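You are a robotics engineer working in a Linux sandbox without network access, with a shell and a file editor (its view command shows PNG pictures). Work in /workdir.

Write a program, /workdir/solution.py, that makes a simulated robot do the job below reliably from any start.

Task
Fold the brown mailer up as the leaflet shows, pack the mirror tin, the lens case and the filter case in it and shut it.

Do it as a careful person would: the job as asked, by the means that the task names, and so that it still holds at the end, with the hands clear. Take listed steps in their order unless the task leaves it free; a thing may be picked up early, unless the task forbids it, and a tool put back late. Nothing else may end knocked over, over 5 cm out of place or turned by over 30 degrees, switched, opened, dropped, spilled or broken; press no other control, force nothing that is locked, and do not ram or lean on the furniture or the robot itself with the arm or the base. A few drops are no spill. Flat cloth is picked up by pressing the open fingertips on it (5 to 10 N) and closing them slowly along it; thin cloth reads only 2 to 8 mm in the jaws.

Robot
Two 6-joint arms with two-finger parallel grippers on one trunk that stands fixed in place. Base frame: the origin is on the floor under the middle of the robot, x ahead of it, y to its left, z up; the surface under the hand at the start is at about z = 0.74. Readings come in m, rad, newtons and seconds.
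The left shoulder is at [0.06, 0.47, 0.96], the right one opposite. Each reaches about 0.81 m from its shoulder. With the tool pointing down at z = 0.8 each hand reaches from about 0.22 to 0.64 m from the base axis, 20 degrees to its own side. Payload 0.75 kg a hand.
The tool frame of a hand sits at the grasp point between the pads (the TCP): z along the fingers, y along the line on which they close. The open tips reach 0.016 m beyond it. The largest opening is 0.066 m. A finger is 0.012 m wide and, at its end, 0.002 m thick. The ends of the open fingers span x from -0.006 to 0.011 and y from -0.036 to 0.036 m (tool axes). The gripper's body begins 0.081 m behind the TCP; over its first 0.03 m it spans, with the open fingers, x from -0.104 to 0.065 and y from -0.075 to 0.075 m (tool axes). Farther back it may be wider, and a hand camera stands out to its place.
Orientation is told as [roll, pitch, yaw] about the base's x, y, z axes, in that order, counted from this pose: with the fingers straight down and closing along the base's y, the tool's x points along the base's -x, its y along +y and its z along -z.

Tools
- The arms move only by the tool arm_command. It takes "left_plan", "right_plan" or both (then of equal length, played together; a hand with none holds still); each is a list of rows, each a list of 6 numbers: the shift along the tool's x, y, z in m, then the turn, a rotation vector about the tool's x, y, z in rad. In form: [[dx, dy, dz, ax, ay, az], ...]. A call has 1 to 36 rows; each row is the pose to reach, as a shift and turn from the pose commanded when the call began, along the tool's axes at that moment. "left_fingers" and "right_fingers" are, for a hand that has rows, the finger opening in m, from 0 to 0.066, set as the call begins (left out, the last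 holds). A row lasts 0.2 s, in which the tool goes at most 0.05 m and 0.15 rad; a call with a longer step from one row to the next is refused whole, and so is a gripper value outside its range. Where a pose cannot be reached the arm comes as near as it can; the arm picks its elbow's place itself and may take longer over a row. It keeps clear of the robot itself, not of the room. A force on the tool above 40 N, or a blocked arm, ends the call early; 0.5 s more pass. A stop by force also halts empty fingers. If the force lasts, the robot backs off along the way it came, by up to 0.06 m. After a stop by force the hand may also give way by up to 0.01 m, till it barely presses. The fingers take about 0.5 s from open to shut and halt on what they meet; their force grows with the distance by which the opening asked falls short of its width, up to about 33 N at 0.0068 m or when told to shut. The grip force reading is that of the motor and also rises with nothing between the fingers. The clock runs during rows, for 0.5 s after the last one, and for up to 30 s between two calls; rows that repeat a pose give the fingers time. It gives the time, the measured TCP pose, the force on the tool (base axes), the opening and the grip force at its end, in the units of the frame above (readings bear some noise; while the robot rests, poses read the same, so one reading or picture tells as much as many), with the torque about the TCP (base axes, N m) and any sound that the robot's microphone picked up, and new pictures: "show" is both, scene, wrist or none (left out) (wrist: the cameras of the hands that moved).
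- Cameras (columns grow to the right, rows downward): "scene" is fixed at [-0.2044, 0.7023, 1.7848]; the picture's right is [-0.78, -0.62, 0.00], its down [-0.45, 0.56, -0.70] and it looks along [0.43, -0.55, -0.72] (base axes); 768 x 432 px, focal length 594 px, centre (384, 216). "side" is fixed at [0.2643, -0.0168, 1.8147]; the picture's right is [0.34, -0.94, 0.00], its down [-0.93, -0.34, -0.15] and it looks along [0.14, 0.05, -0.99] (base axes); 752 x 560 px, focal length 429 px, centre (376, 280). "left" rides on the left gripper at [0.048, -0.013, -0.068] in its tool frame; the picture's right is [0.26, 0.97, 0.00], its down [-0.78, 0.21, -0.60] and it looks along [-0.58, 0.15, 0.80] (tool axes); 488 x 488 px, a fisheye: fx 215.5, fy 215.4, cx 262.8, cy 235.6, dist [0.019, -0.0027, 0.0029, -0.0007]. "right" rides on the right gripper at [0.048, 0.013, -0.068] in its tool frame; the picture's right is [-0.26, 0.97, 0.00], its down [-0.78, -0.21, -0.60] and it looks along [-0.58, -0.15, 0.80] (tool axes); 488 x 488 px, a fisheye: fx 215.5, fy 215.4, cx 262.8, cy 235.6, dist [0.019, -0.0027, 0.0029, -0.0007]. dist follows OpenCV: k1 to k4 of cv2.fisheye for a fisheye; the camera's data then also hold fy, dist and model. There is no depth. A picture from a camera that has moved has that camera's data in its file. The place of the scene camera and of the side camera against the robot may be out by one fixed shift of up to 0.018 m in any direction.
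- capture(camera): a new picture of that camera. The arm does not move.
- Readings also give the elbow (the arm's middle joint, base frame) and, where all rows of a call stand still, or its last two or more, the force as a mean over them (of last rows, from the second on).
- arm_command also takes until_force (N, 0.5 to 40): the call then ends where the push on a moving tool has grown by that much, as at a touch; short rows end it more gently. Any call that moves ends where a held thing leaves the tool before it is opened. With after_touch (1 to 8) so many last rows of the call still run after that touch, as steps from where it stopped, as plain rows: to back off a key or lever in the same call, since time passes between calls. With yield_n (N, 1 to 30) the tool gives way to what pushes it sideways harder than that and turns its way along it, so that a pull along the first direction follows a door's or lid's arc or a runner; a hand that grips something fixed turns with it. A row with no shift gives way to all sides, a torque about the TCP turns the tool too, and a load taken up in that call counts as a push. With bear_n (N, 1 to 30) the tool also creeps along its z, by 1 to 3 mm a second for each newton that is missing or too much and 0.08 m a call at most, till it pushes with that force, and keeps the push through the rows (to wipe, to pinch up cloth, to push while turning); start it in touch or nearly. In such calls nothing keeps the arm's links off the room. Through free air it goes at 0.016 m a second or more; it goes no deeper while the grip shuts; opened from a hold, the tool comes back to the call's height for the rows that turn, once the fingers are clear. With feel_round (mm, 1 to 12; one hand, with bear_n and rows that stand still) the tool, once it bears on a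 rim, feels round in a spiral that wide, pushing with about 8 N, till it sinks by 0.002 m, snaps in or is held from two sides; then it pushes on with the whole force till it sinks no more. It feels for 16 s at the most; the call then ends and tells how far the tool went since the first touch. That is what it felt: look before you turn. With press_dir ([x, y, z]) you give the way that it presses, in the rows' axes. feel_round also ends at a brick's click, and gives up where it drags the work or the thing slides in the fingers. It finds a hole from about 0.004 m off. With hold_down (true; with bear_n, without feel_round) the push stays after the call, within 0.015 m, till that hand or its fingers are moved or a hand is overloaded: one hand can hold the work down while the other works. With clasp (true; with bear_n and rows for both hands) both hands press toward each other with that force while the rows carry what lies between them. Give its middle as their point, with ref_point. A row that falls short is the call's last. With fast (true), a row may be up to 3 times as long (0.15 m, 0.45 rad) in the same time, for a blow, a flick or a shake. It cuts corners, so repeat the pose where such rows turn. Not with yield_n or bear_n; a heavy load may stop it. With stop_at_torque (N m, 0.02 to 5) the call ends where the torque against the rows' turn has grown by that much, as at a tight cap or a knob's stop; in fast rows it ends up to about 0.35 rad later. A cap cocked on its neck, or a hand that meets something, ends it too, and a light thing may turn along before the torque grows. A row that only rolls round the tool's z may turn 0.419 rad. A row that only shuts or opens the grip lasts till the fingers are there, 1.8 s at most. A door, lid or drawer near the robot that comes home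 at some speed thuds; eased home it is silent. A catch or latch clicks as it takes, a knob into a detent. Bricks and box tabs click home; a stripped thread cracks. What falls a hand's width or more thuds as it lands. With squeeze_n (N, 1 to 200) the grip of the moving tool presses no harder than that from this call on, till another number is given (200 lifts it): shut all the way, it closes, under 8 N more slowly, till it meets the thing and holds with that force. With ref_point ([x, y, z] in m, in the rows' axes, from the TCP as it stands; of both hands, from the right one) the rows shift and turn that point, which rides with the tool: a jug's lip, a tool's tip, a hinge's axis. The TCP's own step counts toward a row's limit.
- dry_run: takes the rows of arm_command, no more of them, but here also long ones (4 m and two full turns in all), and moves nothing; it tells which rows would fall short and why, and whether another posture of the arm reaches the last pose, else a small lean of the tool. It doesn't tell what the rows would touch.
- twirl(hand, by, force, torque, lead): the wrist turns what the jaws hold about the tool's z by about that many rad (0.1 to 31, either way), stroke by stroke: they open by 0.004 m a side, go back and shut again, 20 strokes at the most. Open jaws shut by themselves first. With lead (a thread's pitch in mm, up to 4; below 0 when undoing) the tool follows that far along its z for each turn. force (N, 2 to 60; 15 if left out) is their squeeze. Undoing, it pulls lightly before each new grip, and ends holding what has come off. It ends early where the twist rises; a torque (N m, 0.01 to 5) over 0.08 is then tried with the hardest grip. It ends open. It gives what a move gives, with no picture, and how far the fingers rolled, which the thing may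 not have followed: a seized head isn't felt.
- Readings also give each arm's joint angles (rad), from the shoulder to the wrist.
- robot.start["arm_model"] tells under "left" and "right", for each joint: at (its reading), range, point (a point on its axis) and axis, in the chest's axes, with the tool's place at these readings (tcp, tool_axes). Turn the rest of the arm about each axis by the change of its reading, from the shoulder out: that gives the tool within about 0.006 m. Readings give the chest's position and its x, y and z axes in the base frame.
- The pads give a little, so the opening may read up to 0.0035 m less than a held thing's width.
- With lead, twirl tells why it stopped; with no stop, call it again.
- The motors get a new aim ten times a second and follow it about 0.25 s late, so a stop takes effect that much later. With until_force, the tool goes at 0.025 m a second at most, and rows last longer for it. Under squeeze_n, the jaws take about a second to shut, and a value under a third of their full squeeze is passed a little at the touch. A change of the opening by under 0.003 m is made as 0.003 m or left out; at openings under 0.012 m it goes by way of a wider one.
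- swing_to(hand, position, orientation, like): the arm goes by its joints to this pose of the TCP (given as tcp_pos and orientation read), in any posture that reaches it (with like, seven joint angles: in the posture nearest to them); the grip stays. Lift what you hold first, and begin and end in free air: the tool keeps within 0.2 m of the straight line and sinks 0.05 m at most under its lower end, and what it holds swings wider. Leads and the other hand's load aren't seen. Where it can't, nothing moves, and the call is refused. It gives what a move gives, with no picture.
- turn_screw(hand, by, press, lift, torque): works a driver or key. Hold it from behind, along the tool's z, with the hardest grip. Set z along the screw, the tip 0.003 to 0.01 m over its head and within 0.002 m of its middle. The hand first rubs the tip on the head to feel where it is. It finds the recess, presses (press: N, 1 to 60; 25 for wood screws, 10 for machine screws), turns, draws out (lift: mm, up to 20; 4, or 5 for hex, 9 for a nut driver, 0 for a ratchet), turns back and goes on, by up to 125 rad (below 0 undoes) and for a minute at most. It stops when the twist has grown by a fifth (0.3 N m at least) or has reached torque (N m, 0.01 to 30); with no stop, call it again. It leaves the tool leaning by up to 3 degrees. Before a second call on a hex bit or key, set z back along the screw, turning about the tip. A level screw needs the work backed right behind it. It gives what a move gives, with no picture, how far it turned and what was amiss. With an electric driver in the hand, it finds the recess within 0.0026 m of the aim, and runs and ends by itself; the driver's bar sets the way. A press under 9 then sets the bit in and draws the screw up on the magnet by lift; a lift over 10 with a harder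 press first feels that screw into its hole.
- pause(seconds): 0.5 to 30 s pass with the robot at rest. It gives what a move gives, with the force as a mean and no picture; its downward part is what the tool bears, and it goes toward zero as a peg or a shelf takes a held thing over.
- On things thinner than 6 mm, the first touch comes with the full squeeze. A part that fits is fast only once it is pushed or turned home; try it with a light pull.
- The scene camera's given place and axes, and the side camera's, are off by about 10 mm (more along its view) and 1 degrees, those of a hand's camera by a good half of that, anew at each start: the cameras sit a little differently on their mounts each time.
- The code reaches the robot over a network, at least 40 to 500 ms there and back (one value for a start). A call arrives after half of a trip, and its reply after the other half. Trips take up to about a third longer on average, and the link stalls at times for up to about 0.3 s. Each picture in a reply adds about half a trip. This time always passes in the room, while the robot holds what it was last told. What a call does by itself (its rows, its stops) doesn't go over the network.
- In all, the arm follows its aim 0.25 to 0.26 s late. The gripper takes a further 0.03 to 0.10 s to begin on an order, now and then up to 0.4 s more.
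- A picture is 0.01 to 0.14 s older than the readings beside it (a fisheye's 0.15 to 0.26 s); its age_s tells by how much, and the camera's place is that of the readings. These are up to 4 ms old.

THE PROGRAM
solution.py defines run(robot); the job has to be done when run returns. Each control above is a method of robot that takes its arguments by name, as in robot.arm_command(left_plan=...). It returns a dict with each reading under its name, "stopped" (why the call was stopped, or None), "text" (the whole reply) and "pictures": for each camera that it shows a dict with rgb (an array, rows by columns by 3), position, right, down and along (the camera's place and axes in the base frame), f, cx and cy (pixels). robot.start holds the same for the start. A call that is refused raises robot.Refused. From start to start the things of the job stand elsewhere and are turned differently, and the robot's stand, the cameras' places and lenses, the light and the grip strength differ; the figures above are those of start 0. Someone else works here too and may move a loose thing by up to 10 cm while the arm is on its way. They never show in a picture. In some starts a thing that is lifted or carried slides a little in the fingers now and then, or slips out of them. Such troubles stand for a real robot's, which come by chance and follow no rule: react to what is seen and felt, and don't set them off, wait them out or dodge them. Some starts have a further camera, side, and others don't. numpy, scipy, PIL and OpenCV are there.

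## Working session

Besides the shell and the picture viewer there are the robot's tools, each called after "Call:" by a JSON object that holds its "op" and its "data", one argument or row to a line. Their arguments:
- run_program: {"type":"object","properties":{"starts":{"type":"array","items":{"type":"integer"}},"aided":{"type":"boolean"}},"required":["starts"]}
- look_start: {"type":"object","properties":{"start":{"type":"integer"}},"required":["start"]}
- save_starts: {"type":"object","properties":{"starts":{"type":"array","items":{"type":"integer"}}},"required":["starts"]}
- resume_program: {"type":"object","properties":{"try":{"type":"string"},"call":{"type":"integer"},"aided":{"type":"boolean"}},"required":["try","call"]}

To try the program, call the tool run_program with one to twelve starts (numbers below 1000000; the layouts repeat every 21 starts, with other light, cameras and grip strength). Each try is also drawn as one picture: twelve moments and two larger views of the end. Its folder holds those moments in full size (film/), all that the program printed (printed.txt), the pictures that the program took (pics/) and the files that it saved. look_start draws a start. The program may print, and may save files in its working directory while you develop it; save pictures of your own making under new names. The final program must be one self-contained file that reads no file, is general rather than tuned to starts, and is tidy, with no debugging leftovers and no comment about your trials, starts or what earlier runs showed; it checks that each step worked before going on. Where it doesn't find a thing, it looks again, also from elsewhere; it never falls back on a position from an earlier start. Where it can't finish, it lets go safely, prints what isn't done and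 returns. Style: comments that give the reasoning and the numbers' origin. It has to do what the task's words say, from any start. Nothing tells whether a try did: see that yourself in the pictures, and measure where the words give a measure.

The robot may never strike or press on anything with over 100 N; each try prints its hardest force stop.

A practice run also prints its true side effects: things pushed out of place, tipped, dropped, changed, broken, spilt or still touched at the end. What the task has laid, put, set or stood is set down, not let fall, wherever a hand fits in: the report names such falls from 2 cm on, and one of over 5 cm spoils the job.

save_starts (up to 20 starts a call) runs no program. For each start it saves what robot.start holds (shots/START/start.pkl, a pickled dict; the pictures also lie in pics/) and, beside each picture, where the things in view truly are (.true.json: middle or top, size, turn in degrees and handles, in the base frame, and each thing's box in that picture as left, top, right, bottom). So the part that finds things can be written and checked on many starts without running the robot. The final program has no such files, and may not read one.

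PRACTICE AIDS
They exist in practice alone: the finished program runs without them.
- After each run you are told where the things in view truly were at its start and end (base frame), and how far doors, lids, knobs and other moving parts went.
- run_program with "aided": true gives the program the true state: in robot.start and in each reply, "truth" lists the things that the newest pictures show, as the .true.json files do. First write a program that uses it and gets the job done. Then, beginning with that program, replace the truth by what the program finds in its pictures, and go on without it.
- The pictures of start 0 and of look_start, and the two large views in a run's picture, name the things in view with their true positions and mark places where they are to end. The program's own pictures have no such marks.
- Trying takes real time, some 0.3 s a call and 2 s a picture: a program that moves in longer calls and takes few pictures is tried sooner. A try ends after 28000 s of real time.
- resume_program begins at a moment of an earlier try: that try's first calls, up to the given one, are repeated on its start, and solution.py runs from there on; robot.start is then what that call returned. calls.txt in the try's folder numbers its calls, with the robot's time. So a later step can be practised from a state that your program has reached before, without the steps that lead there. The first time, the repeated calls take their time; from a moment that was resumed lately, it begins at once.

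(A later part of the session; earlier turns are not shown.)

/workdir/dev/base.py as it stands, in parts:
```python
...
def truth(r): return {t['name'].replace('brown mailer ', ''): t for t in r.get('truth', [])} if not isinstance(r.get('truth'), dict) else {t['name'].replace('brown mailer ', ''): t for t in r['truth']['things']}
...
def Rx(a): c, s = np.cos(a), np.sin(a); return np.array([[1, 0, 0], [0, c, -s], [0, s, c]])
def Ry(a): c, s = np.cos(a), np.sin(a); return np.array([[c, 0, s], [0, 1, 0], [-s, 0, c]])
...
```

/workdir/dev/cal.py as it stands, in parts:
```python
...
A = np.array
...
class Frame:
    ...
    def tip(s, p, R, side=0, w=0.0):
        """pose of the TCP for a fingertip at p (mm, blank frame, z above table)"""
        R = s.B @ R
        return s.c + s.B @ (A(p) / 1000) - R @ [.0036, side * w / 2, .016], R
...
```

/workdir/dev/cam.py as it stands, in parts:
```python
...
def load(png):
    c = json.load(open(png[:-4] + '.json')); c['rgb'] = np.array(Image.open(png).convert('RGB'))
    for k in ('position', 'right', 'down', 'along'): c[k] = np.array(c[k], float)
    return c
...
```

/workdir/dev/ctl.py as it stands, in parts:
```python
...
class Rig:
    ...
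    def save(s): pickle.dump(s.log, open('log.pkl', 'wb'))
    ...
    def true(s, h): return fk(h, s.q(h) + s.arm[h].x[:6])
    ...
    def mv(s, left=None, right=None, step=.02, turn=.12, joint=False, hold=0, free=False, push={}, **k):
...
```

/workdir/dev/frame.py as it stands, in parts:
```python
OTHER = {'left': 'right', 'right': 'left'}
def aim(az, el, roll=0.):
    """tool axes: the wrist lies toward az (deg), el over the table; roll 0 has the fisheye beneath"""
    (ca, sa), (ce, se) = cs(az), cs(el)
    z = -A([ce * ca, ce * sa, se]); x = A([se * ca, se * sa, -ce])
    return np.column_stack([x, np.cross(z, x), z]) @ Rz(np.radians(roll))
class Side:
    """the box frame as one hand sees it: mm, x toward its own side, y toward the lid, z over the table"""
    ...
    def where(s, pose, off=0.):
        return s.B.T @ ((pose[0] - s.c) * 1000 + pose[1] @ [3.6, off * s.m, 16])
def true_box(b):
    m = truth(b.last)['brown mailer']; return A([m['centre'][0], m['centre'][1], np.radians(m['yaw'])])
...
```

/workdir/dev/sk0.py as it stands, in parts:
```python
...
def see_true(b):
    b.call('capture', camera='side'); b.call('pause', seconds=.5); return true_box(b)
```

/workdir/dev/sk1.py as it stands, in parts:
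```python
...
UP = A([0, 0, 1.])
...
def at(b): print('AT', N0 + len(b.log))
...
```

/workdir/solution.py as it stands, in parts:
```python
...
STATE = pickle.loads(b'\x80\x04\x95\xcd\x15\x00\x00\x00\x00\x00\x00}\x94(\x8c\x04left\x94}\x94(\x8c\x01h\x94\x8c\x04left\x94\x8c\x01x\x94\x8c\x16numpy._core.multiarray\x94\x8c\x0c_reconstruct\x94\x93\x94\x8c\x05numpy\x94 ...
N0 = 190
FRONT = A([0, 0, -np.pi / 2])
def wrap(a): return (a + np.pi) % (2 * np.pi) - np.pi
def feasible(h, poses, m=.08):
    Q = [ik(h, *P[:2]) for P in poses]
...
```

```bash
cd /workdir && cat dev/model.py dev/sk0.py dev/sk1.py dev/e.py mk.py
```

```text
def mirror(poly): return [(-x, y) for x, y in poly][::-1]
def sym(half): return half + mirror(half)
EAR = [(90, 54.5), (135, 54.5), (136.8, 57), (136.8, 91.3), (111, 104.5), (90, 109.2)]
# name: parent, a point on the crease, the direction across it, outline
PANELS = {
    'base': (None, None, None, sym([(93.4, -51.5), (93.4, 51.5)])),
    'front': ('base', (0, -51.5), (0, -1), sym([(.01, -100), (5, -101.5), (8.3, -105), (9.5, -109.2), (90, -109.2), (90, -51.5)])),
    'back': ('base', (0, 51.5), (0, 1), sym([(90, 51.5), (90, 109.2)])),
    'lid': ('back', (0, 109.2), (0, 1), sym([(82.2, 109.2), (82.2, 209.1)])),
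    'tuck': ('lid', (0, 209.1), (0, 1), sym([(77, 209.1), (77, 240), (74.4, 249.7), (67.5, 256.6), (58, 259.7)]))}
for _n, _s in (('R', 1), ('L', -1)):
    _f = (lambda p: p) if _s > 0 else mirror
    PANELS.update({
        'fear' + _n: ('front', (90 * _s, -80), (_s, 0), _f([(x, -y) for x, y in EAR][::-1])),
        'bear' + _n: ('back', (90 * _s, 80), (_s, 0), _f(EAR)),
        'wing' + _n: ('lid', (82.2 * _s, 160), (_s, 0), _f([(82.2, 110.5), (95, 114), (110, 126), (123.3, 142.5), (130.2, 160), (130.6, 170), (130, 184.3), (82.2, 201.8)])),
        'outer' + _n: ('base', (93.4 * _s, 0), (_s, 0), _f([(93.4, -52.4), (151.3, -52.4), (151.3, 52.4), (93.4, 52.4)])),
        'top' + _n: ('outer' + _n, (151.3 * _s, 0), (_s, 0), _f([(151.3, -48.4), (158.4, -48.4), (158.4, 48.4), (151.3, 48.4)])),
        'inner' + _n: ('top' + _n, (158.4 * _s, 0), (_s, 0), _f([(158.4, -48.4), (213, -45.2), (213, 45.2), (158.4, 48.4)]))})
def placed(ang):
    """panel -> (R, t): flat point (x, y, 0 = mid-plane; mm) to the box frame (z over the table)"""
    T = {}
    for n, (par, at, out, _) in PANELS.items():
        if par is None: T[n] = (np.eye(3), A([0, 0, 1.5])); continue
        R = rv(A([out[1], -out[0], 0.]) * np.radians(ang.get(n, 0))); a = A([*at, 0.]); Rp, tp = T[par]
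        T[n] = (Rp @ R, Rp @ (a - R @ a) + tp)
    return T
def on(ang, n, x, y, z=0):
    R, t = placed(ang)[n]; return R @ A([x, y, z], float) + t
def hexa(c, n=(5, 5, 5)):
    """surface points of a hexahedron given by two rectangles (x0,x1,y0,y1,z)"""
    U = np.stack(np.meshgrid(*[np.linspace(0, 1, k) for k in n], indexing='ij'), -1).reshape(-1, 3); U = U[((U == 0) | (U == 1)).any(1)]
    r = A(c[0]) * (1 - U[:, 2:]) + A(c[1]) * U[:, 2:]
    return np.c_[r[:, 0] + (r[:, 1] - r[:, 0]) * U[:, 0], r[:, 2] + (r[:, 3] - r[:, 2]) * U[:, 1], r[:, 4]]
def hand_parts(h, w):
    g = w * 500; s = 1 if h == 'right' else -1; P = {}
    f = np.vstack([hexa(((-1.2, 8.5, g, g + 2.2, 16), (-17.2, 18, g + 4.3, g + 21.4, -30)), (4, 3, 12)), hexa(((-17.2, 18, g + 4.3, g + 21.4, -30), (-27, 30, g + 7, g + 33, -60)), (5, 4, 5)), hexa(((-27, 30, g + 7, g + 33, -60), (-22, 22, g + 5, g + 36, -81)), (5, 4, 3))])
    P['f+'] = f; P['f-'] = f * [1, -1, 1]
    P['rail'] = hexa(((-32, 28, -75, 75, -81), (-32, 28, -75, 75, -113)), (7, 15, 4))
    P['body'] = hexa(((-30, 30, -35, 35, -113), (-30, 30, -35, 35, -215)), (5, 5, 9))
    P['d405'] = np.vstack([hexa(((-104, -62, -22, 22, -100), (-98, -56, -22, 22, -138)), (6, 6, 5)), hexa(((-62, -30, -14, 14, -115), (-62, -30, -14, 14, -140)), (4, 3, 3))])
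    P['fish'] = hexa(((36, 65, 13 * s - 14, 13 * s + 14, -62), (36, 65, 13 * s - 14, 13 * s + 14, -92)), (5, 5, 5))
    return P
FRONT = A([0, 0, -np.pi / 2])
def wrap(a): return (a + np.pi) % (2 * np.pi) - np.pi
def feasible(h, poses, m=.08):
    Q = [ik(h, *P[:2]) for P in poses]
    return all(q is not None and q[4] > .28 and q[2] > .35 and np.all(q > QLO + m) and np.all(q < QHI - m) for q in Q)
def world(h, p, R, push=(0, 0, 0)):
    """tip at p (m, base frame), R as aim() gives it for that side"""
    F = Side([p[0], p[1], FRONT[2]], h); return F([0, 0, (p[2] - .74) * 1000], R, 0, push)
def park(b, hands=HANDS, **k):
    b.mv(**{h: Side([.3, 0, FRONT[2]], h)([300, 0, 190], aim(-10, 80, 60)) for h in hands}, joint=True, step=.045, turn=.14, free=True, **k)
def carry(b, h, item, to, yaw=None):
    """item: x, y, direction across it"""
    for el in (90, 80, 70, 60):
        best = None
        for k in range(-4, 5):
            a = item[2] + k * item[3]; y = A([np.cos(a), np.sin(a), 0]); x = A([-y[1], y[0], 0]); x = x * np.sign(x @ (A([*item[:2], 0]) - SH[h]))
            R = axes(x * cs(el)[0] - [0, 0, cs(el)[1]], y); P = lambda c, z, R=R: (A([c[0], c[1], .74 + z]) - R @ [.0036, 0, .016] + R[:, 2] * .004, R)
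            turn = Rz(np.arctan2(*(A(to[:2]) - SH[h][:2])[::-1]) - np.arctan2(*(A(item[:2]) - SH[h][:2])[::-1]))
            S = [P(item, .09), P(item, .008), P(to, .09, turn @ R), P(to, .009, turn @ R)]
            if feasible(h, S):
                cost = abs(ik(h, *S[0])[5])
                if best is None or cost < best[0]: best = cost, S
        if best: break
    S = best[1]
    b.mv(**{h: S[0], h + '_fingers': .066}, joint=True, step=.045, turn=.14, free=True); b.mv(**{h: S[1]})
    b.mv(**{h: S[1], h + '_fingers': 0.}, hold=4); print('grip', b.last[h + '_grip_width'])
    b.mv(**{h: [S[0], S[2], S[3]]}, step=.03); b.mv(**{h: S[3], h + '_fingers': .066}, hold=2); b.mv(**{h: S[2]}, step=.04)
def stroke(b, c0, c1, turn, r=.09):
    """drag the card's point c0 to c1 and turn it about that point"""
    U = np.linspace(0, 1, 7); W = {}; up = {}
    for h in HANDS:
        pts = [np.r_[c0 + (c1 - c0) * u + r * A(cs(-90 * SG[h] + np.degrees(turn) * (u - .5))), .743] for u in U]
        for el, az in [(e, a) for e in (75, 65, 55, 45) for a in (0, 15, -15, -60)]:
            R = aim(az, el, 0); lift = A([0, 0, .0049 * cs(el)[0]])
            W[h] = [world(h, p + lift, R, (0, 0, -7)) for p in pts]; up[h] = [world(h, p + [0, 0, z], R) for p in (pts[0], pts[-1]) for z in (.06, .012)]
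            if feasible(h, W[h] + up[h]): break
        else: raise ValueError('no pose')
    b.mv(**{h: up[h][0] for h in HANDS}, left_fingers=0., right_fingers=0., joint=True, step=.045, turn=.14, free=True)
    b.mv(**{h: [up[h][1], W[h][0][:2], W[h][0], W[h][0]] + W[h][1:] + [W[h][-1], W[h][-1][:2], up[h][2]] for h in HANDS}, step=.015)
def pivot(box): return box[:2] + .035 * A([-np.sin(box[2]), np.cos(box[2])])
def slide(b, x0, see):
    goal = A([x0, 0, FRONT[2]])
    for i in range(8):
        box = see(); d = pivot(goal) - pivot(box); turn = wrap(goal[2] - box[2]); print('box', np.round(box[:2] * 1e3), np.round(np.degrees(box[2])))
        if np.linalg.norm(d) < .008 and abs(turn) < .04: return
        if np.linalg.norm(d) > .03: turn = 0
        stroke(b, pivot(box), pivot(goal), turn / np.ceil(abs(turn) / 1.2 + 1e-6))
def see_true(b):
    b.call('capture', camera='side'); b.call('pause', seconds=.5); return true_box(b)
TRAVEL = dict(joint=True, step=.045, turn=.14, free=True)
UP = A([0, 0, 1.])
def wall_pt(sg, x, th, r, d=4.):
    c, s = cs(th); return [x, sg * (51.5 + r * c + d * s), 1.5 + r * s - d * c]
def nick(F, hinge, out, r, top, E, f=8., off=-33, z=0):
    """pad against the free edge of a flat flap, then along its arc"""
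    o = A([*out, 0.]); H = A([*hinge, z])
    W = [F(H + o * (r + 8), E, off, -2.5 * UP)] * 2 + [F(H + o * r, E, off, -2.5 * UP - 3 * o)] + [F(H + o * r, E, off, -2.5 * UP - f * o)] * 2 + [F(H + o * r, E, off, -f * o)]
    for t in np.linspace(0, top, int(top / 5) + 1)[1:]:
        c, s = cs(t); W.append(F(H + o * (r * c + 1.5 * s) + UP * r * s, E, off, -f * (o * c + UP * s)))
    return W
def press(b, G, at, H, f=18., off=0.):
    b.mv(**{G.h: [G([*at, 16], H, off), G([*at, 5], H, off), G([*at, 5], H, off, -f * UP)]}, step=.015)
def shot(b, *cams):
    for c in cams: b.call('capture', camera=c)
def at(b): print('AT', N0 + len(b.log))
LIFT = A([(0, 94, 29, 0), (7, 92, 28, 6), (14, 86, 24, 11), (22, 78, 18, 18), (35, 72, 10, 28), (70, 72, 6, 56), (90, 72, 0, 75), (110, 72, -8, 85), (130, 72, -14, 92), (145, 72, -20, 95), (155, 72, -24, 95)])
def lift_pose(F, t, f=2.):
    x, el, k = (np.interp(t, LIFT[:, 0], LIFT[:, i]) for i in (1, 2, 3)); c, s = cs(t)
    return F(wall_pt(1, x, t, 115, 0), Rx(np.radians(k)) @ aim(0, el, 90), -33, [0, -f * s, f * c])
def shift(b, box, goal):
    H = aim(0, 55, 0); S = lambda u, z, f=0: {h: Side(box + (goal - box) * u, h)([125, 0, z], H, 0, -f * UP) for h in HANDS}
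    b.mv(**S(0, 70), left_fingers=0., right_fingers=0., **TRAVEL)
    W = [S(0, 16), S(0, 5), S(0, 5, 7), S(0, 5, 7), S(.5, 5, 7), S(1, 5, 7), S(1, 5, 7), S(1, 5), S(1, 70)]
    b.mv(**{h: [w[h] for w in W] for h in HANDS}, step=.012)
def lever(b, F, hinge, out, r, R, top, f=20., squeeze=15):
    """R: upright hand; one tip stands inside the crease, the other takes the flap's edge"""
    h = F.h; o = A([*out, 0.]); k = np.sign(o @ R[:, 1]); H = A([*hinge, 0.]); a = min(8., (66 - r) / 2); E = lambda t: rv(np.cross(UP, o) * np.radians(t)) @ R
    P = lambda z, t, f=0: F(H - o * a + UP * z, E(t), -33 * k, -f * UP)
    b.mv(**{h: P(100, 2), h + '_fingers': .066}, **TRAVEL); b.mv(**{h: P(25, 2)}, step=.03); b.mv(**{h: P(9, 2)}, hold=1); tell(b, F, 'over', -33 * k)
    b.mv(**{h: [P(3, 2.2), P(3, 2.2, f)]}, hold=1, step=.005); tell(b, F, 'land', -33 * k)
    b.mv(**{h: P(3, 2.2, f), h + '_fingers': r / 1000 - .004}, hold=5, squeeze_n=squeeze); w = b.last[h + '_grip_width'] * 500; tell(b, F, 'shut%.0f' % b.last[h + '_finger_force'], -w * k)
    b.mv(**{h: F(H - o * (a - 33 + w) + 3 * UP, E(-top), -w * k, -f * UP)}, turn=.06, hold=3); tell(b, F, 'lever%.0f' % b.last[h + '_finger_force'], -w * k)
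    b.mv(**{h: F(H - o * (a - 33 + w) + 3 * UP, E(-top / 3), -w * k, -f / 2 * UP)}, turn=.1)
    b.mv(**{h: [P(3, -top / 3), P(3, -top / 3), P(60, -top / 3)], h + '_fingers': .066}, squeeze_n=200); tell(b, F, 'up', -33 * k)
def front_pose(F, t, f=3., out=0.):
    c, s = cs(t); E = Rx(np.radians(np.interp(t, (30, 80, 100, 170), (15, 12, 12, 25)))) @ aim(0, 78, 0); under = np.interp(t, (12, 45), (10, 8))
    p = A([-30, -51.5 - (57.7 * c + 1.5 * s) - out + under * .22, 57.7 * s - under]) if t <= 85 else A(wall_pt(-1, -30, t, 48, 1.5)) + [0, 0, 1.3]
    return F(p, E, 33 if t < 100 else 12, f * np.interp(t, (12, 40), (0, 1)) * A([0, s, c]) + f * np.interp(t, (45, 80), (1.7, 0)) * A([0, c, -s]))
def ear_pose(F, sg, wall, a, w, rho=33., f=0.):
    """the inner finger of a hand from the side on the ear's outer face; a=None: both fingers about wall and ear"""
    M = Rx(np.radians(sg * (wall - 90))); z, R = (36, aim(0, 26, 0)) if sg > 0 else (22, aim(3, 48, 0)); o = A([0, sg * 51.5, 1.5])
    if a is None: return F(o + M @ [63, -sg * 1.5, z], M @ R)
    c, s = cs(a); gap = np.interp(a, (-30, 25, 60, 130, 170), (14, 5, 2, 1.5, 1.5)) + (sg < 0) * np.interp(a, (0, 40, 90, 150), (1, 4, 1, 0))
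    return F(o + M @ [90 + rho * c + gap * s, sg * (-rho * s + gap * c), z], M @ R, sg * w / 2, f * A([-s, -sg * c, 0]))
def ear(b, F, sg, wall, a0=0):
    h = F.h; w = 54; P = lambda a, f=0, **k: ear_pose(F, sg, wall, a, w, f=f, **k); S = P(a0 - 12)
    out = lambda P, d, z=0: (P[0] - P[1][:, 2] * d + UP * z, P[1])
    b.mv(**{h: out(S, .06, .03), h + '_fingers': w / 1000}, **TRAVEL); b.mv(**{h: S})
    for T in ((10, 30, 50, 70, 90), (110, 130, 150)): b.mv(**{h: [P(a, 1.5) for a in T]}, step=.01); tell(b, F, 'ear', sg * w / 2)
    C = P(None); b.mv(**{h: C, h + '_fingers': .002}, step=.007, hold=8, squeeze_n=15); tell(b, F, 'pinch')
    b.mv(**{h: [C, C, P(130), P(110), P(90), out(P(80), .06)], h + '_fingers': w / 1000}, step=.012, squeeze_n=200); tell(b, F, 'free')
def side_pose(F, t, top, inner, r, el, w, f=0., down=0.):
    """the inner finger's tip on the inner wall, r from its crease"""
    d = lambda a: A(cs(a)); a = t + top + inner
    p = A([93.4, 1.5]) + 57.9 * d(t) + 7.1 * d(t + top) + r * d(a) + np.interp(a, (13, 75, 130, 170), (7, 3.7, 3.7, 1.5)) * d(a - 90)
    n = d(a + 90)
    return F([p[0], -10, p[1]], Rx(np.radians(np.interp(t + top, (0, 60, 80, 95), (0, 12, 12, 28)))) @ aim(0, el, 90), w / 2, f * A([n[0], 0, n[1]]) - down * UP)
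def side_up(b, F, G):
    h = F.h; P = lambda *a, **k: side_pose(F, *a, **k); S = F([221, -15, 3.5], aim(0, 50, 90))
    b.mv(**{h: (S[0] + .07 * UP, S[1]), h + '_fingers': 0.}, **TRAVEL); b.mv(**{h: S}, step=.02)
    b.mv(**{h: [F([209, -15, 3.5], aim(0, 50, 90)), F([204, -15, 14], aim(0, 50, 90), 0, [-2, 0, 1]), P(0, 7, 38, 45, 50, 0, 2)]}, step=.006)
    b.mv(**{h: [P(t, 7, i, 45, el, 0, 2) for t, i, el in ((8, 36, 50), (16, 32, 50), (26, 28, 50), (36, 26, 50), (47, 25, 55), (58, 25, 62), (70, 25, 72), (82, 25, 76), (92, 25, 78))]}, step=.012); tell(b, F, 'lift')
    b.mv(**{h: [P(t, 3, 15, 45, el, 0) for t, el in ((75, 68), (55, 52), (30, 42))]}, step=.025); b.mv(**{h: P(30, 3, 15, 17, 40, 40), h + '_fingers': .040}); tell(b, F, 'back', 20); at(b)
    b.mv(**{h: [P(t, 5, 20, 17, el, 40, 1.5) for t, el in ((45, 43), (60, 53), (75, 68), (91, 80))]}, step=.008); tell(b, F, 'stand', 20)
    for top, inner, el in ((35, 28, 85), (60, 34, 88), (85, 42, 90)): b.mv(**{h: P(91, top, inner, 18, el, 40, 2, 2)}, step=.005); tell(b, F, 'top', 20)
    b.mv(**{G.h: [G([25, -12, 5], aim(0, 62, 0)), G([60, -12, 80], aim(0, 62, 0)), G([130, -12, 110], aim(0, 62, 0))]})
    b.mv(**{h: P(91, 85, 50, 20, 90, 26, 2, 2), h + '_fingers': .026}, hold=1); tell(b, F, 'narrow', 11); at(b)
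    R = Rx(.2) @ aim(0, 90, 90)
    for z, w in ((36, 26), (27, 22), (20, 17)): b.mv(**{h: F([95 - w / 2, -15, z], R, 0, -4 * UP), h + '_fingers': w / 1000}, step=.005); tell(b, F, 'wipe', w / 2)
    C = F([89.9, -15, 18], R, 0, -4 * UP)
    b.mv(**{h: C, h + '_fingers': 0.}, hold=5); tell(b, F, 'pinch'); at(b)
    b.mv(**{h: C[:2], h + '_fingers': .03}, hold=3); tell(b, F, 'let go')
def run(robot):
    b = Rig(robot, STATE); see = lambda: see_true(b)
    try:
        h = 'right'; box = true_box(b); F = Side(box, h); G = Side(box, OTHER[h]); F.c[2] -= .002 * (h == 'right'); g = G.h
        R = Rx(np.radians(20)) @ aim(0, 90, 90)
        def t(tag):
            T = truth(b.last); print(tag, 'g%.1f w%.1f' % (b.last[h + '_finger_force'], b.last[h + '_grip_width'] * 1e3), [T.get('right ' + n, {}).get('now') for n in ('outer wall', 'wall top', 'inner wall')], np.round(F.where(b.true(h))), [l for l in b.last['text'].split('\n') if 'lick' in l or 'ound' in l])
        for sq, f in ((5, 0), (7, 0), (7, 8), (10, 8)):
            b.mv(**{h: F([87, -6, 13], R), h + '_fingers': 0.018}, hold=2, squeeze_n=200); t('ease')
            b.mv(**{h: F([90, -6, 12], R, 0, -f * UP), h + '_fingers': 0.0}, hold=10, squeeze_n=sq); t('sq%d' % sq)
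        for w in (15, 12, 11, 10, 9): b.mv(**{h: F([90, -6, 12], R, 0, -6 * UP), h + '_fingers': w / 1000}, hold=6, squeeze_n=200); t('w%d' % w)
        b.mv(**{h: F([88, -6, 13], R), h + '_fingers': 0.024}, hold=2); t('open')
    finally: b.save()
import sys,pickle
# mk.py exp[,exp] [run call]   (call = number in calls.txt)
src=''.join(open(f'dev/{f}.py').read() for f in ('base','cam','flat','cal','ctl','model','frame'))
st=None; n=0
if len(sys.argv)>2:
    L=pickle.load(open(f'runs/{sys.argv[2]}/log.pkl','rb')); n=int(sys.argv[3])
    off=len(open(f'runs/{sys.argv[2]}/calls.txt').readlines())-len(L); assert n>off
    st=L[n-off-1][5]
src+='STATE = pickle.loads(%r)\nN0 = %d\n'%(pickle.dumps(st),n)
open('solution.py','w').write(src+''.join(open(f'dev/{f}.py').read() for f in sys.argv[1].split(',')))
```

```bash
cd /workdir
cat runs/040_start9/printed.txt | head -30; cat runs/041_start9/printed.txt | head -30; cat runs/042_start9/printed.txt | head -30; python3 - <<'E'
import pickle
L=pickle.load(open('runs/042_start9/log.pkl','rb'))
r=L[1][2]
T=r['truth']; T=T['things'] if isinstance(T,dict) else T
for t in T: print(t)
print(r['text'])
E
```

```text
down g14 r [90 -8 13] lag [ 0 -2  1] F [ 4 -6 19] w9 bw=92 lbe=90 lfe=89 low=1 rbe=90 rfe=90 riw=110 row=90 rwt=70 ([0, 0, 3], -87.0, 0) 
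down9 g13 r [90 -8 12] lag [ 0 -2  3] F [ 7 -9 18] w9 bw=92 lbe=90 lfe=89 low=1 rbe=90 rfe=90 riw=110 row=90 rwt=70 ([0, 0, 3], -87.0, 0) 
down5 g14 r [91 -7 12] lag [ 0 -1  3] F [ 7 -9 18] w9 bw=92 lbe=90 lfe=89 low=1 rbe=90 rfe=90 riw=110 row=90 rwt=70 ([0, 0, 3], -87.0, 0) 
down3 g14 r [91 -7 11] lag [ 1 -1  2] F [ 7 -8 18] w9 bw=92 lbe=90 lfe=89 low=1 rbe=90 rfe=90 riw=110 row=90 rwt=70 ([0, 0, 3], -87.0, 0) 
open g0 r [89 -7  5] lag [-1 -1 -4] F [ 2 -3  1] w24 bw=92 lbe=90 lfe=89 low=1 rbe=89 rfe=89 riw=101 row=90 rwt=70 ([0, 0, 3], -87.0, 0) 
ease g2 r [88 -7 13] lag [-1 -1  1] F [ 5 -5  3] w14 bw=92 lbe=90 lfe=89 low=1 rbe=90 rfe=89 riw=105 row=90 rwt=70 ([0, 0, 3], -87.0, 0) 
hard g18 r [90 -5 13] lag [0 1 1] F [ 5 -3  1] w8 bw=92 lbe=90 lfe=88 low=1 rbe=90 rfe=90 riw=111 row=90 rwt=69 ([0, 1, 4], -86.0, 0) 
down g18 r [91 -5 11] lag [ 1  1 -1] F [-7  7 24] w8 bw=92 lbe=90 lfe=88 low=1 rbe=90 rfe=90 riw=110 row=90 rwt=70 ([0, 1, 3], -86.0, 0) 
ear free g18 r [89 -6 14] lag [-1  0  2] F [ 3 -1  0] w8 fw=84 lbe=88 lfe=88 low=1 rbe=90 rfe=90 riw=110 rlw=7 row=90 rwt=70 ([-1, 1, 5], -87.0, 0) 
look g18 r [88 -7 14] lag [-2 -1  2] F [ 1 -1  3] w8 bw=81 fw=81 lbe=88 lfe=95 low=1 l=-17 rfe=90 riw=110 rlw=7 row=90 rwt=70 ([-2, 0, 5], -87.0, 2) 
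ease g1.3 w18.0 [89.3, 70.4, 99.6] [87. -7. 15.] []
sq5 g3.8 w12.6 [89.6, 70.6, 105.2] [90. -6. 12.] []
ease g0.4 w17.7 [89.6, 70.2, 105.5] [88. -8. 13.] []
sq7 g8.6 w8.7 [90.0, 69.3, 110.7] [92. -6. 12.] []
ease g1.5 w18.3 [89.4, 69.2, 100.7] [87. -6. 14.] []
sq7 g19.1 w8.4 [90.0, 69.7, 110.4] [92. -7. 10.] []
ease g5.9 w16.5 [89.8, 68.8, 107.3] [91. -6. 12.] []
sq10 g19.4 w8.4 [90.0, 69.7, 110.4] [91. -8. 11.] []
w15 g0.5 w15.6 [89.7, 69.5, 105.6] [90. -7. 11.] []
w12 g0.8 w11.7 [89.9, 70.1, 109.0] [92. -8.  8.] []
w11 g0.6 w11.7 [89.9, 69.8, 109.3] [93. -7.  8.] []
w10 g2.1 w9.9 [89.9, 69.5, 109.7] [91. -7. 10.] []
(left the tool)
w9 g30.9 w8.1 [90.0, 69.2, 110.9] [92. -8. 10.] []
open g0.5 w24.3 [88.7, 67.8, 96.3] [86. -7. 15.] []
{'name': 'brown mailer', 'centre': [0.382, 0.008, 0.741], 'size': [0.186, 0.103, 0.003], 'yaw': -86.0, 'tilt': 0, 'foot_top_z': [0.74, 0.743]}
{'name': 'mirror tin', 'centre': [0.365, 0.356, 0.748], 'size': [0.05, 0.05, 0.016], 'yaw': 42.0, 'tilt': 0, 'foot_top_z': [0.74, 0.756]}
{'name': 'brown mailer inside', 'top': [0.386, 0.009, 0.743], 'size': [0.142, 0.076], 'yaw': -86.0}
{'name': 'lens case', 'centre': [0.554, 0.258, 0.748], 'size': [0.046, 0.046, 0.016], 'yaw': -77.0, 'tilt': 0, 'foot_top_z': [0.74, 0.756]}
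{'name': 'filter case', 'centre': [0.362, -0.379, 0.748], 'size': [0.058, 0.04, 0.016], 'yaw': 21.0, 'tilt': 0, 'foot_top_z': [0.74, 0.756]}
{'name': 'brown mailer right outer wall', 'centre': [0.388, -0.085, 0.771], 'moves': 'turns', 'axis': [-1.0, -0.06, 0.0], 'pivot': [0.388, -0.085, 0.741], 'now': 89.6, 'shut_open': [90.0, 0.0]}
{'name': 'brown mailer right inner wall', 'centre': [0.387, -0.076, 0.774], 'handles': [[0.387, -0.075, 0.753]], 'moves': 'turns', 'axis': [-1.0, -0.06, 0.0], 'pivot': [0.387, -0.079, 0.802], 'now': 105.2, 'shut_open': [90.0, 0.0]}
{'name': 'brown mailer left back ear', 'centre': [0.404, 0.1, 0.768], 'handles': [[0.387, 0.099, 0.764]], 'moves': 'turns', 'axis': [-0.03, 0.0, 1.0], 'pivot': [0.427, 0.101, 0.771], 'now': 89.8, 'shut_open': [90.0, 0.0]}
{'name': 'brown mailer right front ear', 'centre': [0.355, -0.084, 0.771], 'handles': [[0.373, -0.083, 0.769]], 'moves': 'turns', 'axis': [-0.11, -0.01, 0.99], 'pivot': [0.333, -0.085, 0.771], 'now': 89.4, 'shut_open': [90.0, 0.0]}
{'name': 'brown mailer right wall top', 'centre': [0.387, -0.082, 0.801], 'moves': 'turns', 'axis': [-1.0, -0.06, 0.0], 'pivot': [0.388, -0.085, 0.799], 'now': 70.6, 'shut_open': [90.0, 0.0]}
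{'name': 'brown mailer right back ear', 'centre': [0.416, -0.08, 0.768], 'handles': [[0.399, -0.081, 0.764]], 'moves': 'turns', 'axis': [0.03, 0.0, -1.0], 'pivot': [0.438, -0.078, 0.771], 'now': 89.5, 'shut_open': [90.0, 0.0]}
{'name': 'brown mailer left front ear', 'centre': [0.344, 0.097, 0.771], 'handles': [[0.361, 0.098, 0.769]], 'moves': 'turns', 'axis': [0.11, 0.01, -0.99], 'pivot': [0.321, 0.095, 0.771], 'now': 88.6, 'shut_open': [90.0, 0.0]}
{'name': 'brown mailer left outer wall', 'centre': [0.374, 0.131, 0.742], 'moves': 'turns', 'axis': [1.0, 0.06, 0.0], 'pivot': [0.376, 0.101, 0.741], 'now': 0.8, 'shut_open': [90.0, 0.0]}
{'name': 'brown mailer left wall top', 'centre': [0.372, 0.163, 0.742], 'moves': 'turns', 'axis': [1.0, 0.06, 0.0], 'pivot': [0.372, 0.159, 0.742], 'now': 0.2, 'shut_open': [90.0, 0.0]}
{'name': 'brown mailer left lid wing', 'centre': [0.429, 0.115, 0.849], 'handles': [[0.429, 0.135, 0.86]], 'moves': 'turns', 'axis': [0.09, 0.01, 1.0], 'pivot': [0.43, 0.094, 0.847], 'now': 0.2, 'shut_open': [90.0, 0.0]}
{'name': 'brown mailer back wall', 'centre': [0.432, 0.012, 0.771], 'moves': 'turns', 'axis': [0.06, -1.0, 0.0], 'pivot': [0.433, 0.012, 0.741], 'now': 91.5, 'shut_open': [90.0, 0.0]}
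time_s: 369.3
left_tcp_pos: [0.3781, 0.0912, 0.7707]
left_orientation: [0.031, 0.522, -3.086]
left_wrist_force: [3.1, 2.2, 16.5]
left_mean force: [2.51, 2.1, 16.53]
left_torque: [-0.07, -0.14, 0.1]
left_grip_width: 0.0018
left_finger_force: 30.7
left_joint angles: [1.047, 0.656, 0.0, 1.726, -0.808, 0.639, -1.414]
left_elbow: [0.175, 0.2709, 1.1612]
right_tcp_pos: [0.3746, -0.0716, 0.7698]
right_orientation: [0.044, -0.37, 0.025]
right_wrist_force: [-1.3, 2.1, 3.5]
right_mean force: [0.21, 1.97, 4.7]
right_torque: [0.07, -0.21, 0.06]
right_grip_width: 0.0126
right_finger_force: 3.8
right_joint angles: [1.012, 0.677, 0.0, 1.627, -0.478, 0.648, 1.335]
right_elbow: [0.184, -0.271, 1.1561]
right joints allow a turn about the tool's z of: [1.745, -4.363]
chest position: [-0.0002, 0.0001, 0.96]
chest axes: [[1.0, 0.0, 0.0002], [0.0, 1.0, -0.0001], [-0.0002, 0.0001, 1.0]]
```

```bash
cd /workdir && ls runs/042_start9 runs/042_start9/film | head -40; ls v | tail -20; cat mont.py
```

```text
runs/042_start9:
calls.txt
film
film.png
log.pkl
printed.txt
solution.py

runs/042_start9/film:
00_364s.png
01_364s.png
02_364s.png
03_384s.png
04_384s.png
05_384s.png
06_384s.png
07_384s.png
08_384s.png
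09_394s.png
10_394s.png
11_394s.png
f_t5_15.png
f_t5_16.png
f_t5_17.png
f_t5_18.png
f_t5_19.png
f_t5_2.png
f_t5_20.png
f_t5_21.png
f_t5_22.png
f_t5_23.png
f_t5_3.png
f_t5_4.png
f_t5_5.png
f_t5_6.png
f_t5_7.png
f_t5_8.png
f_t5_9.png
scene.png
side0.png
side1.png
import sys,os
from PIL import Image, ImageDraw
# usage: mont.py out cols scale files...
out,cols,sc=sys.argv[1],int(sys.argv[2]),float(sys.argv[3]); fs=sys.argv[4:]
ims=[]
for f in fs:
    crop=None
    if '@' in f: f,c=f.split('@'); crop=tuple(map(int,c.split(',')))
    im=Image.open(f).convert('RGB')
    if crop: im=im.crop(crop)
    im=im.resize((int(im.width*sc),int(im.height*sc)),Image.LANCZOS)
    ImageDraw.Draw(im).text((4,4),os.path.basename(f)[:-4],fill='yellow'); ims.append(im)
w=max(i.width for i in ims);h=max(i.height for i in ims)
W=Image.new('RGB',(w*min(cols,len(ims)),h*((len(ims)+cols-1)//cols)))
for k,i in enumerate(ims): W.paste(i,((k%cols)*w,(k//cols)*h))
W.save('v/'+out+'.png')
```

```bash
cd /workdir && python3 - <<'E'
import pickle,numpy as np
for run in ('031','033','037','038','039','040','041','042'):
    try: L=pickle.load(open(f'runs/{run}_start9/log.pkl','rb'))
    except Exception as e: continue
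    print(run)
    for l in L:
        r=l[2]
        if 'truth' not in r or 'right_grip_width' not in r: continue
        T=r['truth']; T=T['things'] if isinstance(T,dict) else T
        T={t['name'].replace('brown mailer ',''):t.get('now') for t in T}
        a=[T.get('right '+n) for n in ('outer wall','wall top','inner wall','front ear','back ear')]
        if None in a[:3] or sum(a[:3])<200: continue
        o,t,i=np.radians(a[:3]); x=93.4+57.9*np.cos(o)+7.1*np.cos(o+t); z=1.5+57.9*np.sin(o)+7.1*np.sin(o+t); A=o+t+i
        print('  ',a,'tot %.0f'%np.degrees(A),'crease %.1f %.1f'%(x,z),'tip(58.9) %.1f %.1f'%(x+58.9*np.cos(A),z+58.9*np.sin(A)-1.5*abs(np.cos(A))),'w%.1f g%.0f'%(r['right_grip_width']*1e3,r['right_finger_force']),T.get('front wall'),T.get('back wall'))
E
```

```text
031
   [90.5, 55.9, 122.8, 89.9, 90.0] tot 269 crease 87.0 63.3 tip(58.9) 86.2 4.4 w8.4 g26 82.4 74.0
   [90.5, 55.2, 122.4, 89.9, 90.0] tot 268 crease 87.0 63.4 tip(58.9) 85.1 4.5 w9.6 g16 82.4 74.5
   [90.5, 55.7, 122.4, 89.9, 90.0] tot 269 crease 87.0 63.3 tip(58.9) 85.6 4.4 w9.9 g11 82.4 75.1
   [90.4, 54.7, 122.1, 89.9, 90.0] tot 267 crease 87.2 63.5 tip(58.9) 84.3 4.6 w10.8 g9 82.4 75.7
   [90.5, 56.5, 122.8, 89.8, 89.9] tot 270 crease 86.9 63.3 tip(58.9) 86.7 4.4 w8.1 g31 82.5 76.2
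   [90.2, 45.5, 121.2, 89.7, 89.7] tot 257 crease 88.1 64.4 tip(58.9) 74.8 6.7 w20.4 g2 82.5 76.8
033
   [91.9, 63.6, 56.2, 103.8, 101.4] tot 212 crease 85.0 62.3 tip(58.9) 34.9 30.1 w40.2 g1 82.4 73.1
   [91.3, 61.4, 66.8, 97.8, 98.7] tot 219 crease 85.8 62.6 tip(58.9) 40.3 24.0 w40.2 g0 82.4 73.1
   [91.2, 58.2, 76.1, 97.5, 97.9] tot 226 crease 86.1 63.0 tip(58.9) 44.8 19.9 w26.1 g2 82.3 73.2
   [91.5, 55.4, 88.9, 99.8, 97.2] tot 236 crease 85.9 63.3 tip(58.9) 52.8 13.7 w26.7 g3 82.3 73.2
   [90.3, 48.4, 105.8, 89.8, 92.4] tot 244 crease 87.8 64.1 tip(58.9) 62.4 10.3 w22.8 g4 82.3 73.2
   [89.9, 48.5, 106.3, 89.5, 91.2] tot 245 crease 88.2 64.1 tip(58.9) 63.0 10.2 w22.8 g3 82.3 73.3
   [89.3, 48.3, 110.9, 89.3, 89.2] tot 248 crease 88.9 64.2 tip(58.9) 67.3 8.8 w19.5 g12 82.3 73.5
   [89.9, 50.2, 117.9, 89.5, 89.4] tot 258 crease 88.1 64.0 tip(58.9) 75.8 6.0 w13.8 g26 82.3 73.9
   [88.9, 46.6, 103.4, 89.2, 89.1] tot 239 crease 89.4 64.4 tip(58.9) 59.0 13.2 w30.0 g0 82.3 74.0
037
   [90.4, 85.7, 44.3, 89.9, 89.8] tot 220 crease 85.9 59.9 tip(58.9) 41.1 20.6 w40.2 g1 None None
038
   [88.1, 90.6, 48.8, 89.1, 89.4] tot 227 crease 88.2 59.5 tip(58.9) 48.4 15.1 w26.4 g0 None None
   [90.3, 90.9, 64.1, 91.8, 89.8] tot 245 crease 86.0 59.3 tip(58.9) 61.4 5.1 w25.8 g0 None None
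   [90.4, 91.8, 69.1, 90.0, 89.9] tot 251 crease 85.9 59.1 tip(58.9) 67.0 2.9 w22.2 g1 None None
   [90.3, 88.2, 74.3, 89.8, 89.8] tot 253 crease 86.0 59.6 tip(58.9) 68.6 2.9 w20.1 g19 None None
   [90.4, 82.0, 83.4, 89.9, 89.8] tot 256 crease 86.0 60.3 tip(58.9) 71.5 2.9 w18.0 g24 None None
   [90.3, 81.8, 83.7, 89.8, 89.8] tot 256 crease 86.1 60.4 tip(58.9) 71.6 2.9 w24.3 g1 None None
039
   [90.1, 87.9, 45.2, 89.7, 89.6] tot 223 crease 86.2 59.6 tip(58.9) 43.3 18.2 w36.3 g0 None None
   [90.4, 89.4, 58.1, 90.1, 89.9] tot 238 crease 85.9 59.4 tip(58.9) 54.6 8.7 w34.2 g0 None None
   [90.3, 90.1, 64.7, 89.9, 89.8] tot 245 crease 86.0 59.3 tip(58.9) 61.2 5.3 w31.8 g1 83.7 None
   [89.1, 88.3, 75.8, 89.3, 89.4] tot 253 crease 87.2 59.7 tip(58.9) 70.2 2.9 w23.4 g6 83.8 None
   [89.3, 73.3, 99.6, 89.3, 89.4] tot 262 crease 87.3 61.5 tip(58.9) 79.3 3.0 w15.3 g6 None 91.4
   [90.0, 69.4, 110.7, 89.5, 89.5] tot 270 crease 86.8 61.9 tip(58.9) 86.9 3.0 w8.7 g14 None 91.5
   [89.5, 69.6, 102.5, 89.4, 89.5] tot 262 crease 87.3 61.9 tip(58.9) 78.7 3.4 w23.7 g1 None 91.5
040
   [90.0, 69.7, 110.4, 89.5, 89.5] tot 270 crease 86.7 61.9 tip(58.9) 86.8 3.0 w8.7 g14 None 91.5
   [90.0, 70.0, 110.0, 89.5, 89.5] tot 270 crease 86.7 61.8 tip(58.9) 86.7 2.9 w8.7 g13 None 91.5
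   [90.0, 70.2, 109.9, 89.5, 89.5] tot 270 crease 86.7 61.8 tip(58.9) 86.8 2.9 w8.7 g14 None 91.5
   [90.0, 70.2, 109.9, 89.5, 89.5] tot 270 crease 86.7 61.8 tip(58.9) 86.8 2.9 w8.7 g14 None 91.5
   [89.5, 69.7, 101.4, 89.4, 89.4] tot 261 crease 87.3 61.9 tip(58.9) 77.6 3.6 w23.7 g0 None 91.5
041
   [89.7, 69.9, 104.7, 89.4, 89.5] tot 264 crease 87.0 61.9 tip(58.9) 81.2 3.1 w14.1 g2 None 91.5
   [90.0, 69.2, 110.9, 89.5, 89.5] tot 270 crease 86.8 61.9 tip(58.9) 86.9 3.0 w8.4 g18 None 91.5
   [90.0, 69.9, 110.1, 89.5, 89.5] tot 270 crease 86.7 61.8 tip(58.9) 86.7 2.9 w8.4 g18 None 91.5
   [90.0, 70.1, 109.9, 89.5, 89.5] tot 270 crease 86.7 61.8 tip(58.9) 86.7 2.9 w8.4 g18 None 91.5
   [90.0, 70.0, 110.1, 89.5, 89.5] tot 270 crease 86.7 61.8 tip(58.9) 86.8 2.9 w8.4 g18 83.8 None
   [89.9, 69.8, 110.3, 89.5, None] tot 270 crease 86.8 61.9 tip(58.9) 86.8 3.0 w8.4 g18 81.3 81.0
042
   [89.3, 70.4, 99.6, 89.3, 89.4] tot 259 crease 87.4 61.9 tip(58.9) 76.5 3.7 w18.0 g1 83.8 None
   [89.6, 70.6, 105.2, 89.4, 89.5] tot 265 crease 87.1 61.8 tip(58.9) 82.4 3.0 w12.6 g4 None 91.5
   [89.6, 70.2, 105.5, 89.4, 89.5] tot 265 crease 87.1 61.9 tip(58.9) 82.3 3.0 w17.7 g0 83.8 None
   [90.0, 69.3, 110.7, 89.5, 89.5] tot 270 crease 86.8 61.9 tip(58.9) 86.8 3.0 w8.7 g9 None 91.5
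   [89.4, 69.2, 100.7, 89.4, 89.4] tot 259 crease 87.4 62.0 tip(58.9) 76.5 3.8 w18.3 g2 83.8 None
   [90.0, 69.7, 110.4, 89.5, 89.5] tot 270 crease 86.7 61.9 tip(58.9) 86.8 3.0 w8.4 g19 None 91.5
   [89.8, 68.8, 107.3, 89.5, 89.5] tot 266 crease 87.0 62.0 tip(58.9) 82.8 3.1 w16.5 g6 None 91.5
   [90.0, 69.7, 110.4, 89.5, 89.5] tot 270 crease 86.7 61.9 tip(58.9) 86.8 3.0 w8.4 g19 None 91.5
   [89.7, 69.5, 105.6, 89.4, 89.5] tot 265 crease 87.1 61.9 tip(58.9) 81.7 3.1 w15.6 g0 83.8 None
   [89.9, 70.1, 109.0, 89.5, 89.5] tot 269 crease 86.8 61.8 tip(58.9) 85.8 2.9 w11.7 g1 None 91.5
   [89.9, 69.8, 109.3, 89.5, 89.5] tot 269 crease 86.8 61.9 tip(58.9) 85.8 2.9 w11.7 g1 None 91.5
   [89.9, 69.5, 109.7, 89.5, 89.5] tot 269 crease 86.9 61.9 tip(58.9) 85.9 3.0 w9.9 g2 83.7 None
   [90.0, 69.5, 110.6, 89.5, 89.5] tot 270 crease 86.7 61.9 tip(58.9) 86.9 3.0 w8.1 g31 None 91.5
   [90.0, 69.2, 110.9, 89.5, 89.5] tot 270 crease 86.8 61.9 tip(58.9) 86.9 3.0 w8.1 g31 None 91.5
   [88.7, 67.8, 96.3, 89.2, 89.4] tot 253 crease 88.2 62.2 tip(58.9) 70.8 5.5 w24.3 g0 83.7 None
```

```bash
cd /workdir && cat > dev/e.py <<'E'
def run(robot):
    b = Rig(robot, STATE); see = lambda: see_true(b)
    try:
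        h = 'right'; box = true_box(b); F = Side(box, h); G = Side(box, OTHER[h]); F.c[2] -= .002 * (h == 'right'); g = G.h
        R = Rx(np.radians(22)) @ aim(0, 90, 90)
        def t(tag):
            T = truth(b.last); print(tag, 'g%.1f w%.1f' % (b.last[h + '_finger_force'], b.last[h + '_grip_width'] * 1e3), [T.get('right ' + n, {}).get('now') for n in ('outer wall', 'wall top', 'inner wall')], np.round(F.where(b.true(h))), np.round(b.last[h + '_wrist_force'][2]), [l for l in b.last['text'].split('\n') if 'lick' in l or 'ound' in l])
        b.mv(**{h: F([87, -6, 13], R), h + '_fingers': 0.02}, hold=2, squeeze_n=200); t('ease')
        b.mv(**{h: F([88, -6, 50], R)}, step=.008, hold=1); t('up')
        b.mv(**{h: F([90, -6, 50], R), h + '_fingers': 0.0}, hold=8, squeeze_n=17); t('sq')
        for f in (8, 15, 22, 28):
            b.mv(**{h: [F([90, -6, 48], R, 0, -(f - 4) * UP), F([90, -6, 48], R, 0, -f * UP)]}, hold=3); t('f%d' % f)
            if F.where(b.true(h))[2] < 40: break
        at(b)
        p = F.where(b.true(h)); b.mv(**{h: F(p, R)}, hold=2); t('relax')
        b.mv(**{h: F(p, R), h + '_fingers': 0.03}, hold=4, squeeze_n=200); t('open')
    finally: b.save()
E
python3 mk.py sk0,sk1,e 039_start9 190
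```

```text
(no output)
```

Call:
{"op": "resume_program", "data": {
  "try": "039_start9",
  "call": 190,
  "aided": true
}}

```text
start 9: the program ran to its end; ended at 380 s after 9 calls; force stops 0; side effects: optics mailer left back ear is still touched; optics mailer right inner is still touched; optics mailer flap is still touched; picture: runs/043_start9/film.png
truly, at the start (base frame, m): brown mailer middle [0.367, 0.065, 0.741], turned -97.0 degrees; mirror tin middle [0.365, 0.356, 0.748], turned 42.0 degrees; brown mailer inside top [0.371, 0.064, 0.743], turned -97.0 degrees; lens case middle [0.554, 0.258, 0.748], turned -77.0 degrees; filter case middle [0.257, -0.204, 0.748], turned 59.0 degrees; brown mailer right wall top middle [0.349, -0.089, 0.741], turned to -0.0 degrees (shut 90.0, open 0.0); brown mailer right outer wall middle [0.352, -0.057, 0.741], turned to -0.0 degrees (shut 90.0, open 0.0); brown mailer right inner wall middle [0.345, -0.12, 0.741], turned to -0.0 degrees (shut 90.0, open 0.0); brown mailer right front ear middle [0.275, -0.037, 0.741], turned to -0.0 degrees (shut 90.0, open 0.0); brown mailer right back ear middle [0.432, -0.056, 0.741], turned to 0.0 degrees (shut 90.0, open 0.0); brown mailer right lid wing middle [0.513, -0.056, 0.741], turned to 0.0 degrees (shut 90.0, open 0.0); brown mailer front wall middle [0.287, 0.074, 0.741], turned to 0.0 degrees (shut 90.0, open 0.0); brown mailer back wall middle [0.447, 0.055, 0.741], turned to -0.0 degrees (shut 90.0, open 0.0); brown mailer left inner wall middle [0.389, 0.25, 0.741], turned to -0.0 degrees (shut 90.0, open 0.0); brown mailer left wall top middle [0.385, 0.219, 0.741], turned to -0.0 degrees (shut 90.0, open 0.0); brown mailer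 lid middle [0.525, 0.046, 0.741], turned to -0.0 degrees (shut 90.0, open 0.0)
truly, at the end (base frame, m): brown mailer middle [0.382, 0.008, 0.741], turned -86.0 degrees; mirror tin middle [0.365, 0.356, 0.748], turned 42.0 degrees; brown mailer inside top [0.386, 0.008, 0.743], turned -86.0 degrees; lens case middle [0.554, 0.258, 0.748], turned -77.0 degrees; filter case middle [0.362, -0.379, 0.748], turned 21.0 degrees; brown mailer right wall top middle [0.389, -0.085, 0.801], turned to 63.8 degrees (shut 90.0, open 0.0); brown mailer left back ear middle [0.404, 0.1, 0.768], turned to 89.2 degrees (shut 90.0, open 0.0); brown mailer right inner wall middle [0.388, -0.064, 0.781], turned to 80.0 degrees (shut 90.0, open 0.0); brown mailer right outer wall middle [0.389, -0.087, 0.771], turned to 87.4 degrees (shut 90.0, open 0.0); brown mailer right front ear middle [0.357, -0.085, 0.771], turned to 89.2 degrees (shut 90.0, open 0.0); brown mailer left front ear middle [0.344, 0.096, 0.771], turned to 88.5 degrees (shut 90.0, open 0.0); brown mailer left outer wall middle [0.373, 0.13, 0.742], turned to 0.8 degrees (shut 90.0, open 0.0); brown mailer right back ear middle [0.417, -0.08, 0.768], turned to 89.3 degrees (shut 90.0, open 0.0); brown mailer left wall top middle [0.371, 0.162, 0.742], turned to 0.2 degrees (shut 90.0, open 0.0); brown mailer right lid wing middle [0.437, -0.091, 0.85], turned to 7.2 degrees (shut 90.0, open 0.0); brown mailer left lid wing middle [0.425, 0.114, 0.85], turned to 0.2 degrees (shut 90.0, open 0.0)
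truly, parts that move: brown mailer right wall top turns from 90 (shut) to 0 (open) degrees: -0 at the start, -0 to 69.9 on the way, 63.8 at the end; brown mailer right outer wall turns from 90 (shut) to 0 (open) degrees: -0 at the start, -0 to 90.2 on the way, 87.4 at the end; brown mailer right inner wall turns from 90 (shut) to 0 (open) degrees: -0 at the start, -0 to 112.9 on the way, 80 at the end; brown mailer right front ear turns from 90 (shut) to 0 (open) degrees: -0 at the start, -0 to 89.8 on the way, 89.2 at the end; brown mailer right back ear turns from 90 (shut) to 0 (open) degrees: 0 at the start, 0 to 89.7 on the way, 89.3 at the end; brown mailer right lid wing turns from 90 (shut) to 0 (open) degrees: 0 at the start, 0 to 7.2 on the way, 7.2 at the end; brown mailer front wall turns from 90 (shut) to 0 (open) degrees: 0 at the start, 0 to 83.8 on the way, 83.8 at the end; brown mailer back wall turns from 90 (shut) to 0 (open) degrees: -0 at the start, -0 to 91.5 on the way, 91.5 at the end
ease g0.4 w19.8 [89.3, 69.9, 99.1] [86. -7. 13.] 3.0 []
up g1.0 w19.8 [87.6, 66.8, 82.3] [90. -8. 48.] -4.0 []
sq g18.8 w8.4 [90.1, 67.0, 112.9] [91. -7. 49.] -0.0 []
f8 g19.0 w8.4 [90.2, 67.0, 112.9] [92. -6. 48.] 13.0 []
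f15 g18.6 w8.4 [90.2, 67.1, 112.9] [91. -7. 49.] 20.0 []
f22 g18.7 w8.4 [90.2, 67.4, 112.5] [91. -6. 49.] 25.0 []
f28 g19.2 w8.4 [90.2, 68.0, 111.9] [92. -6. 48.] 26.0 []
AT 197
relax g19.0 w8.4 [90.1, 68.3, 111.7] [92. -6. 48.] 8.0 []
open g0.5 w30.6 [87.4, 63.8, 80.0] [92. -6. 48.] 1.0 []
```

```bash
cd /workdir && cat > dev/e.py <<'E'
def run(robot):
    b = Rig(robot, STATE); see = lambda: see_true(b)
    try:
        h = 'right'; box = true_box(b); F = Side(box, h); G = Side(box, OTHER[h]); F.c[2] -= .002 * (h == 'right'); g = G.h
        def t(tag):
            T = truth(b.last); print(tag, 'g%.1f w%.1f' % (b.last[h + '_finger_force'], b.last[h + '_grip_width'] * 1e3), [T.get(n, {}).get('now') for n in ('right outer wall', 'right wall top', 'right inner wall', 'back wall')], np.round(F.where(b.true(h))), np.round(b.last[h + '_wrist_force'][2]), [l for l in b.last['text'].split('\n') if 'lick' in l or 'ound' in l])
        def P(a, f=6):
            M = Ry(-np.radians(a)); c = A([93., -6, 53]); return F(c + M @ A([-2.5, 0, -4]), M @ Rx(np.radians(22)) @ aim(0, 90, 90), 0, -f * UP)
        for a in (0, 5, 10): b.mv(**{h: P(a)}, turn=.04, hold=2); t('a%d' % a)
        at(b)
        Rg = Rx(np.radians(30)) @ aim(0, 90, -90)
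        b.mv(**{g: G([90, 19, 24], Rg)}, hold=1); b.mv(**{g: G([90, 19, 24], Rg), g + '_fingers': .024}, hold=3, squeeze_n=200)
        b.mv(**{g: [G([90, -12, 78], Rg), G([190, -20, 100], Rg)]}); t('far off')
        for a in (15, 20, 26, 32): b.mv(**{h: P(a)}, turn=.04, hold=2); t('a%d' % a)
        at(b)
        b.mv(**{h: P(32, 0), h + '_fingers': 0.036}, hold=4, squeeze_n=200); t('open')
    finally: b.save()
E
python3 mk.py sk0,sk1,e 043_start9 193
```

```text
(no output)
```

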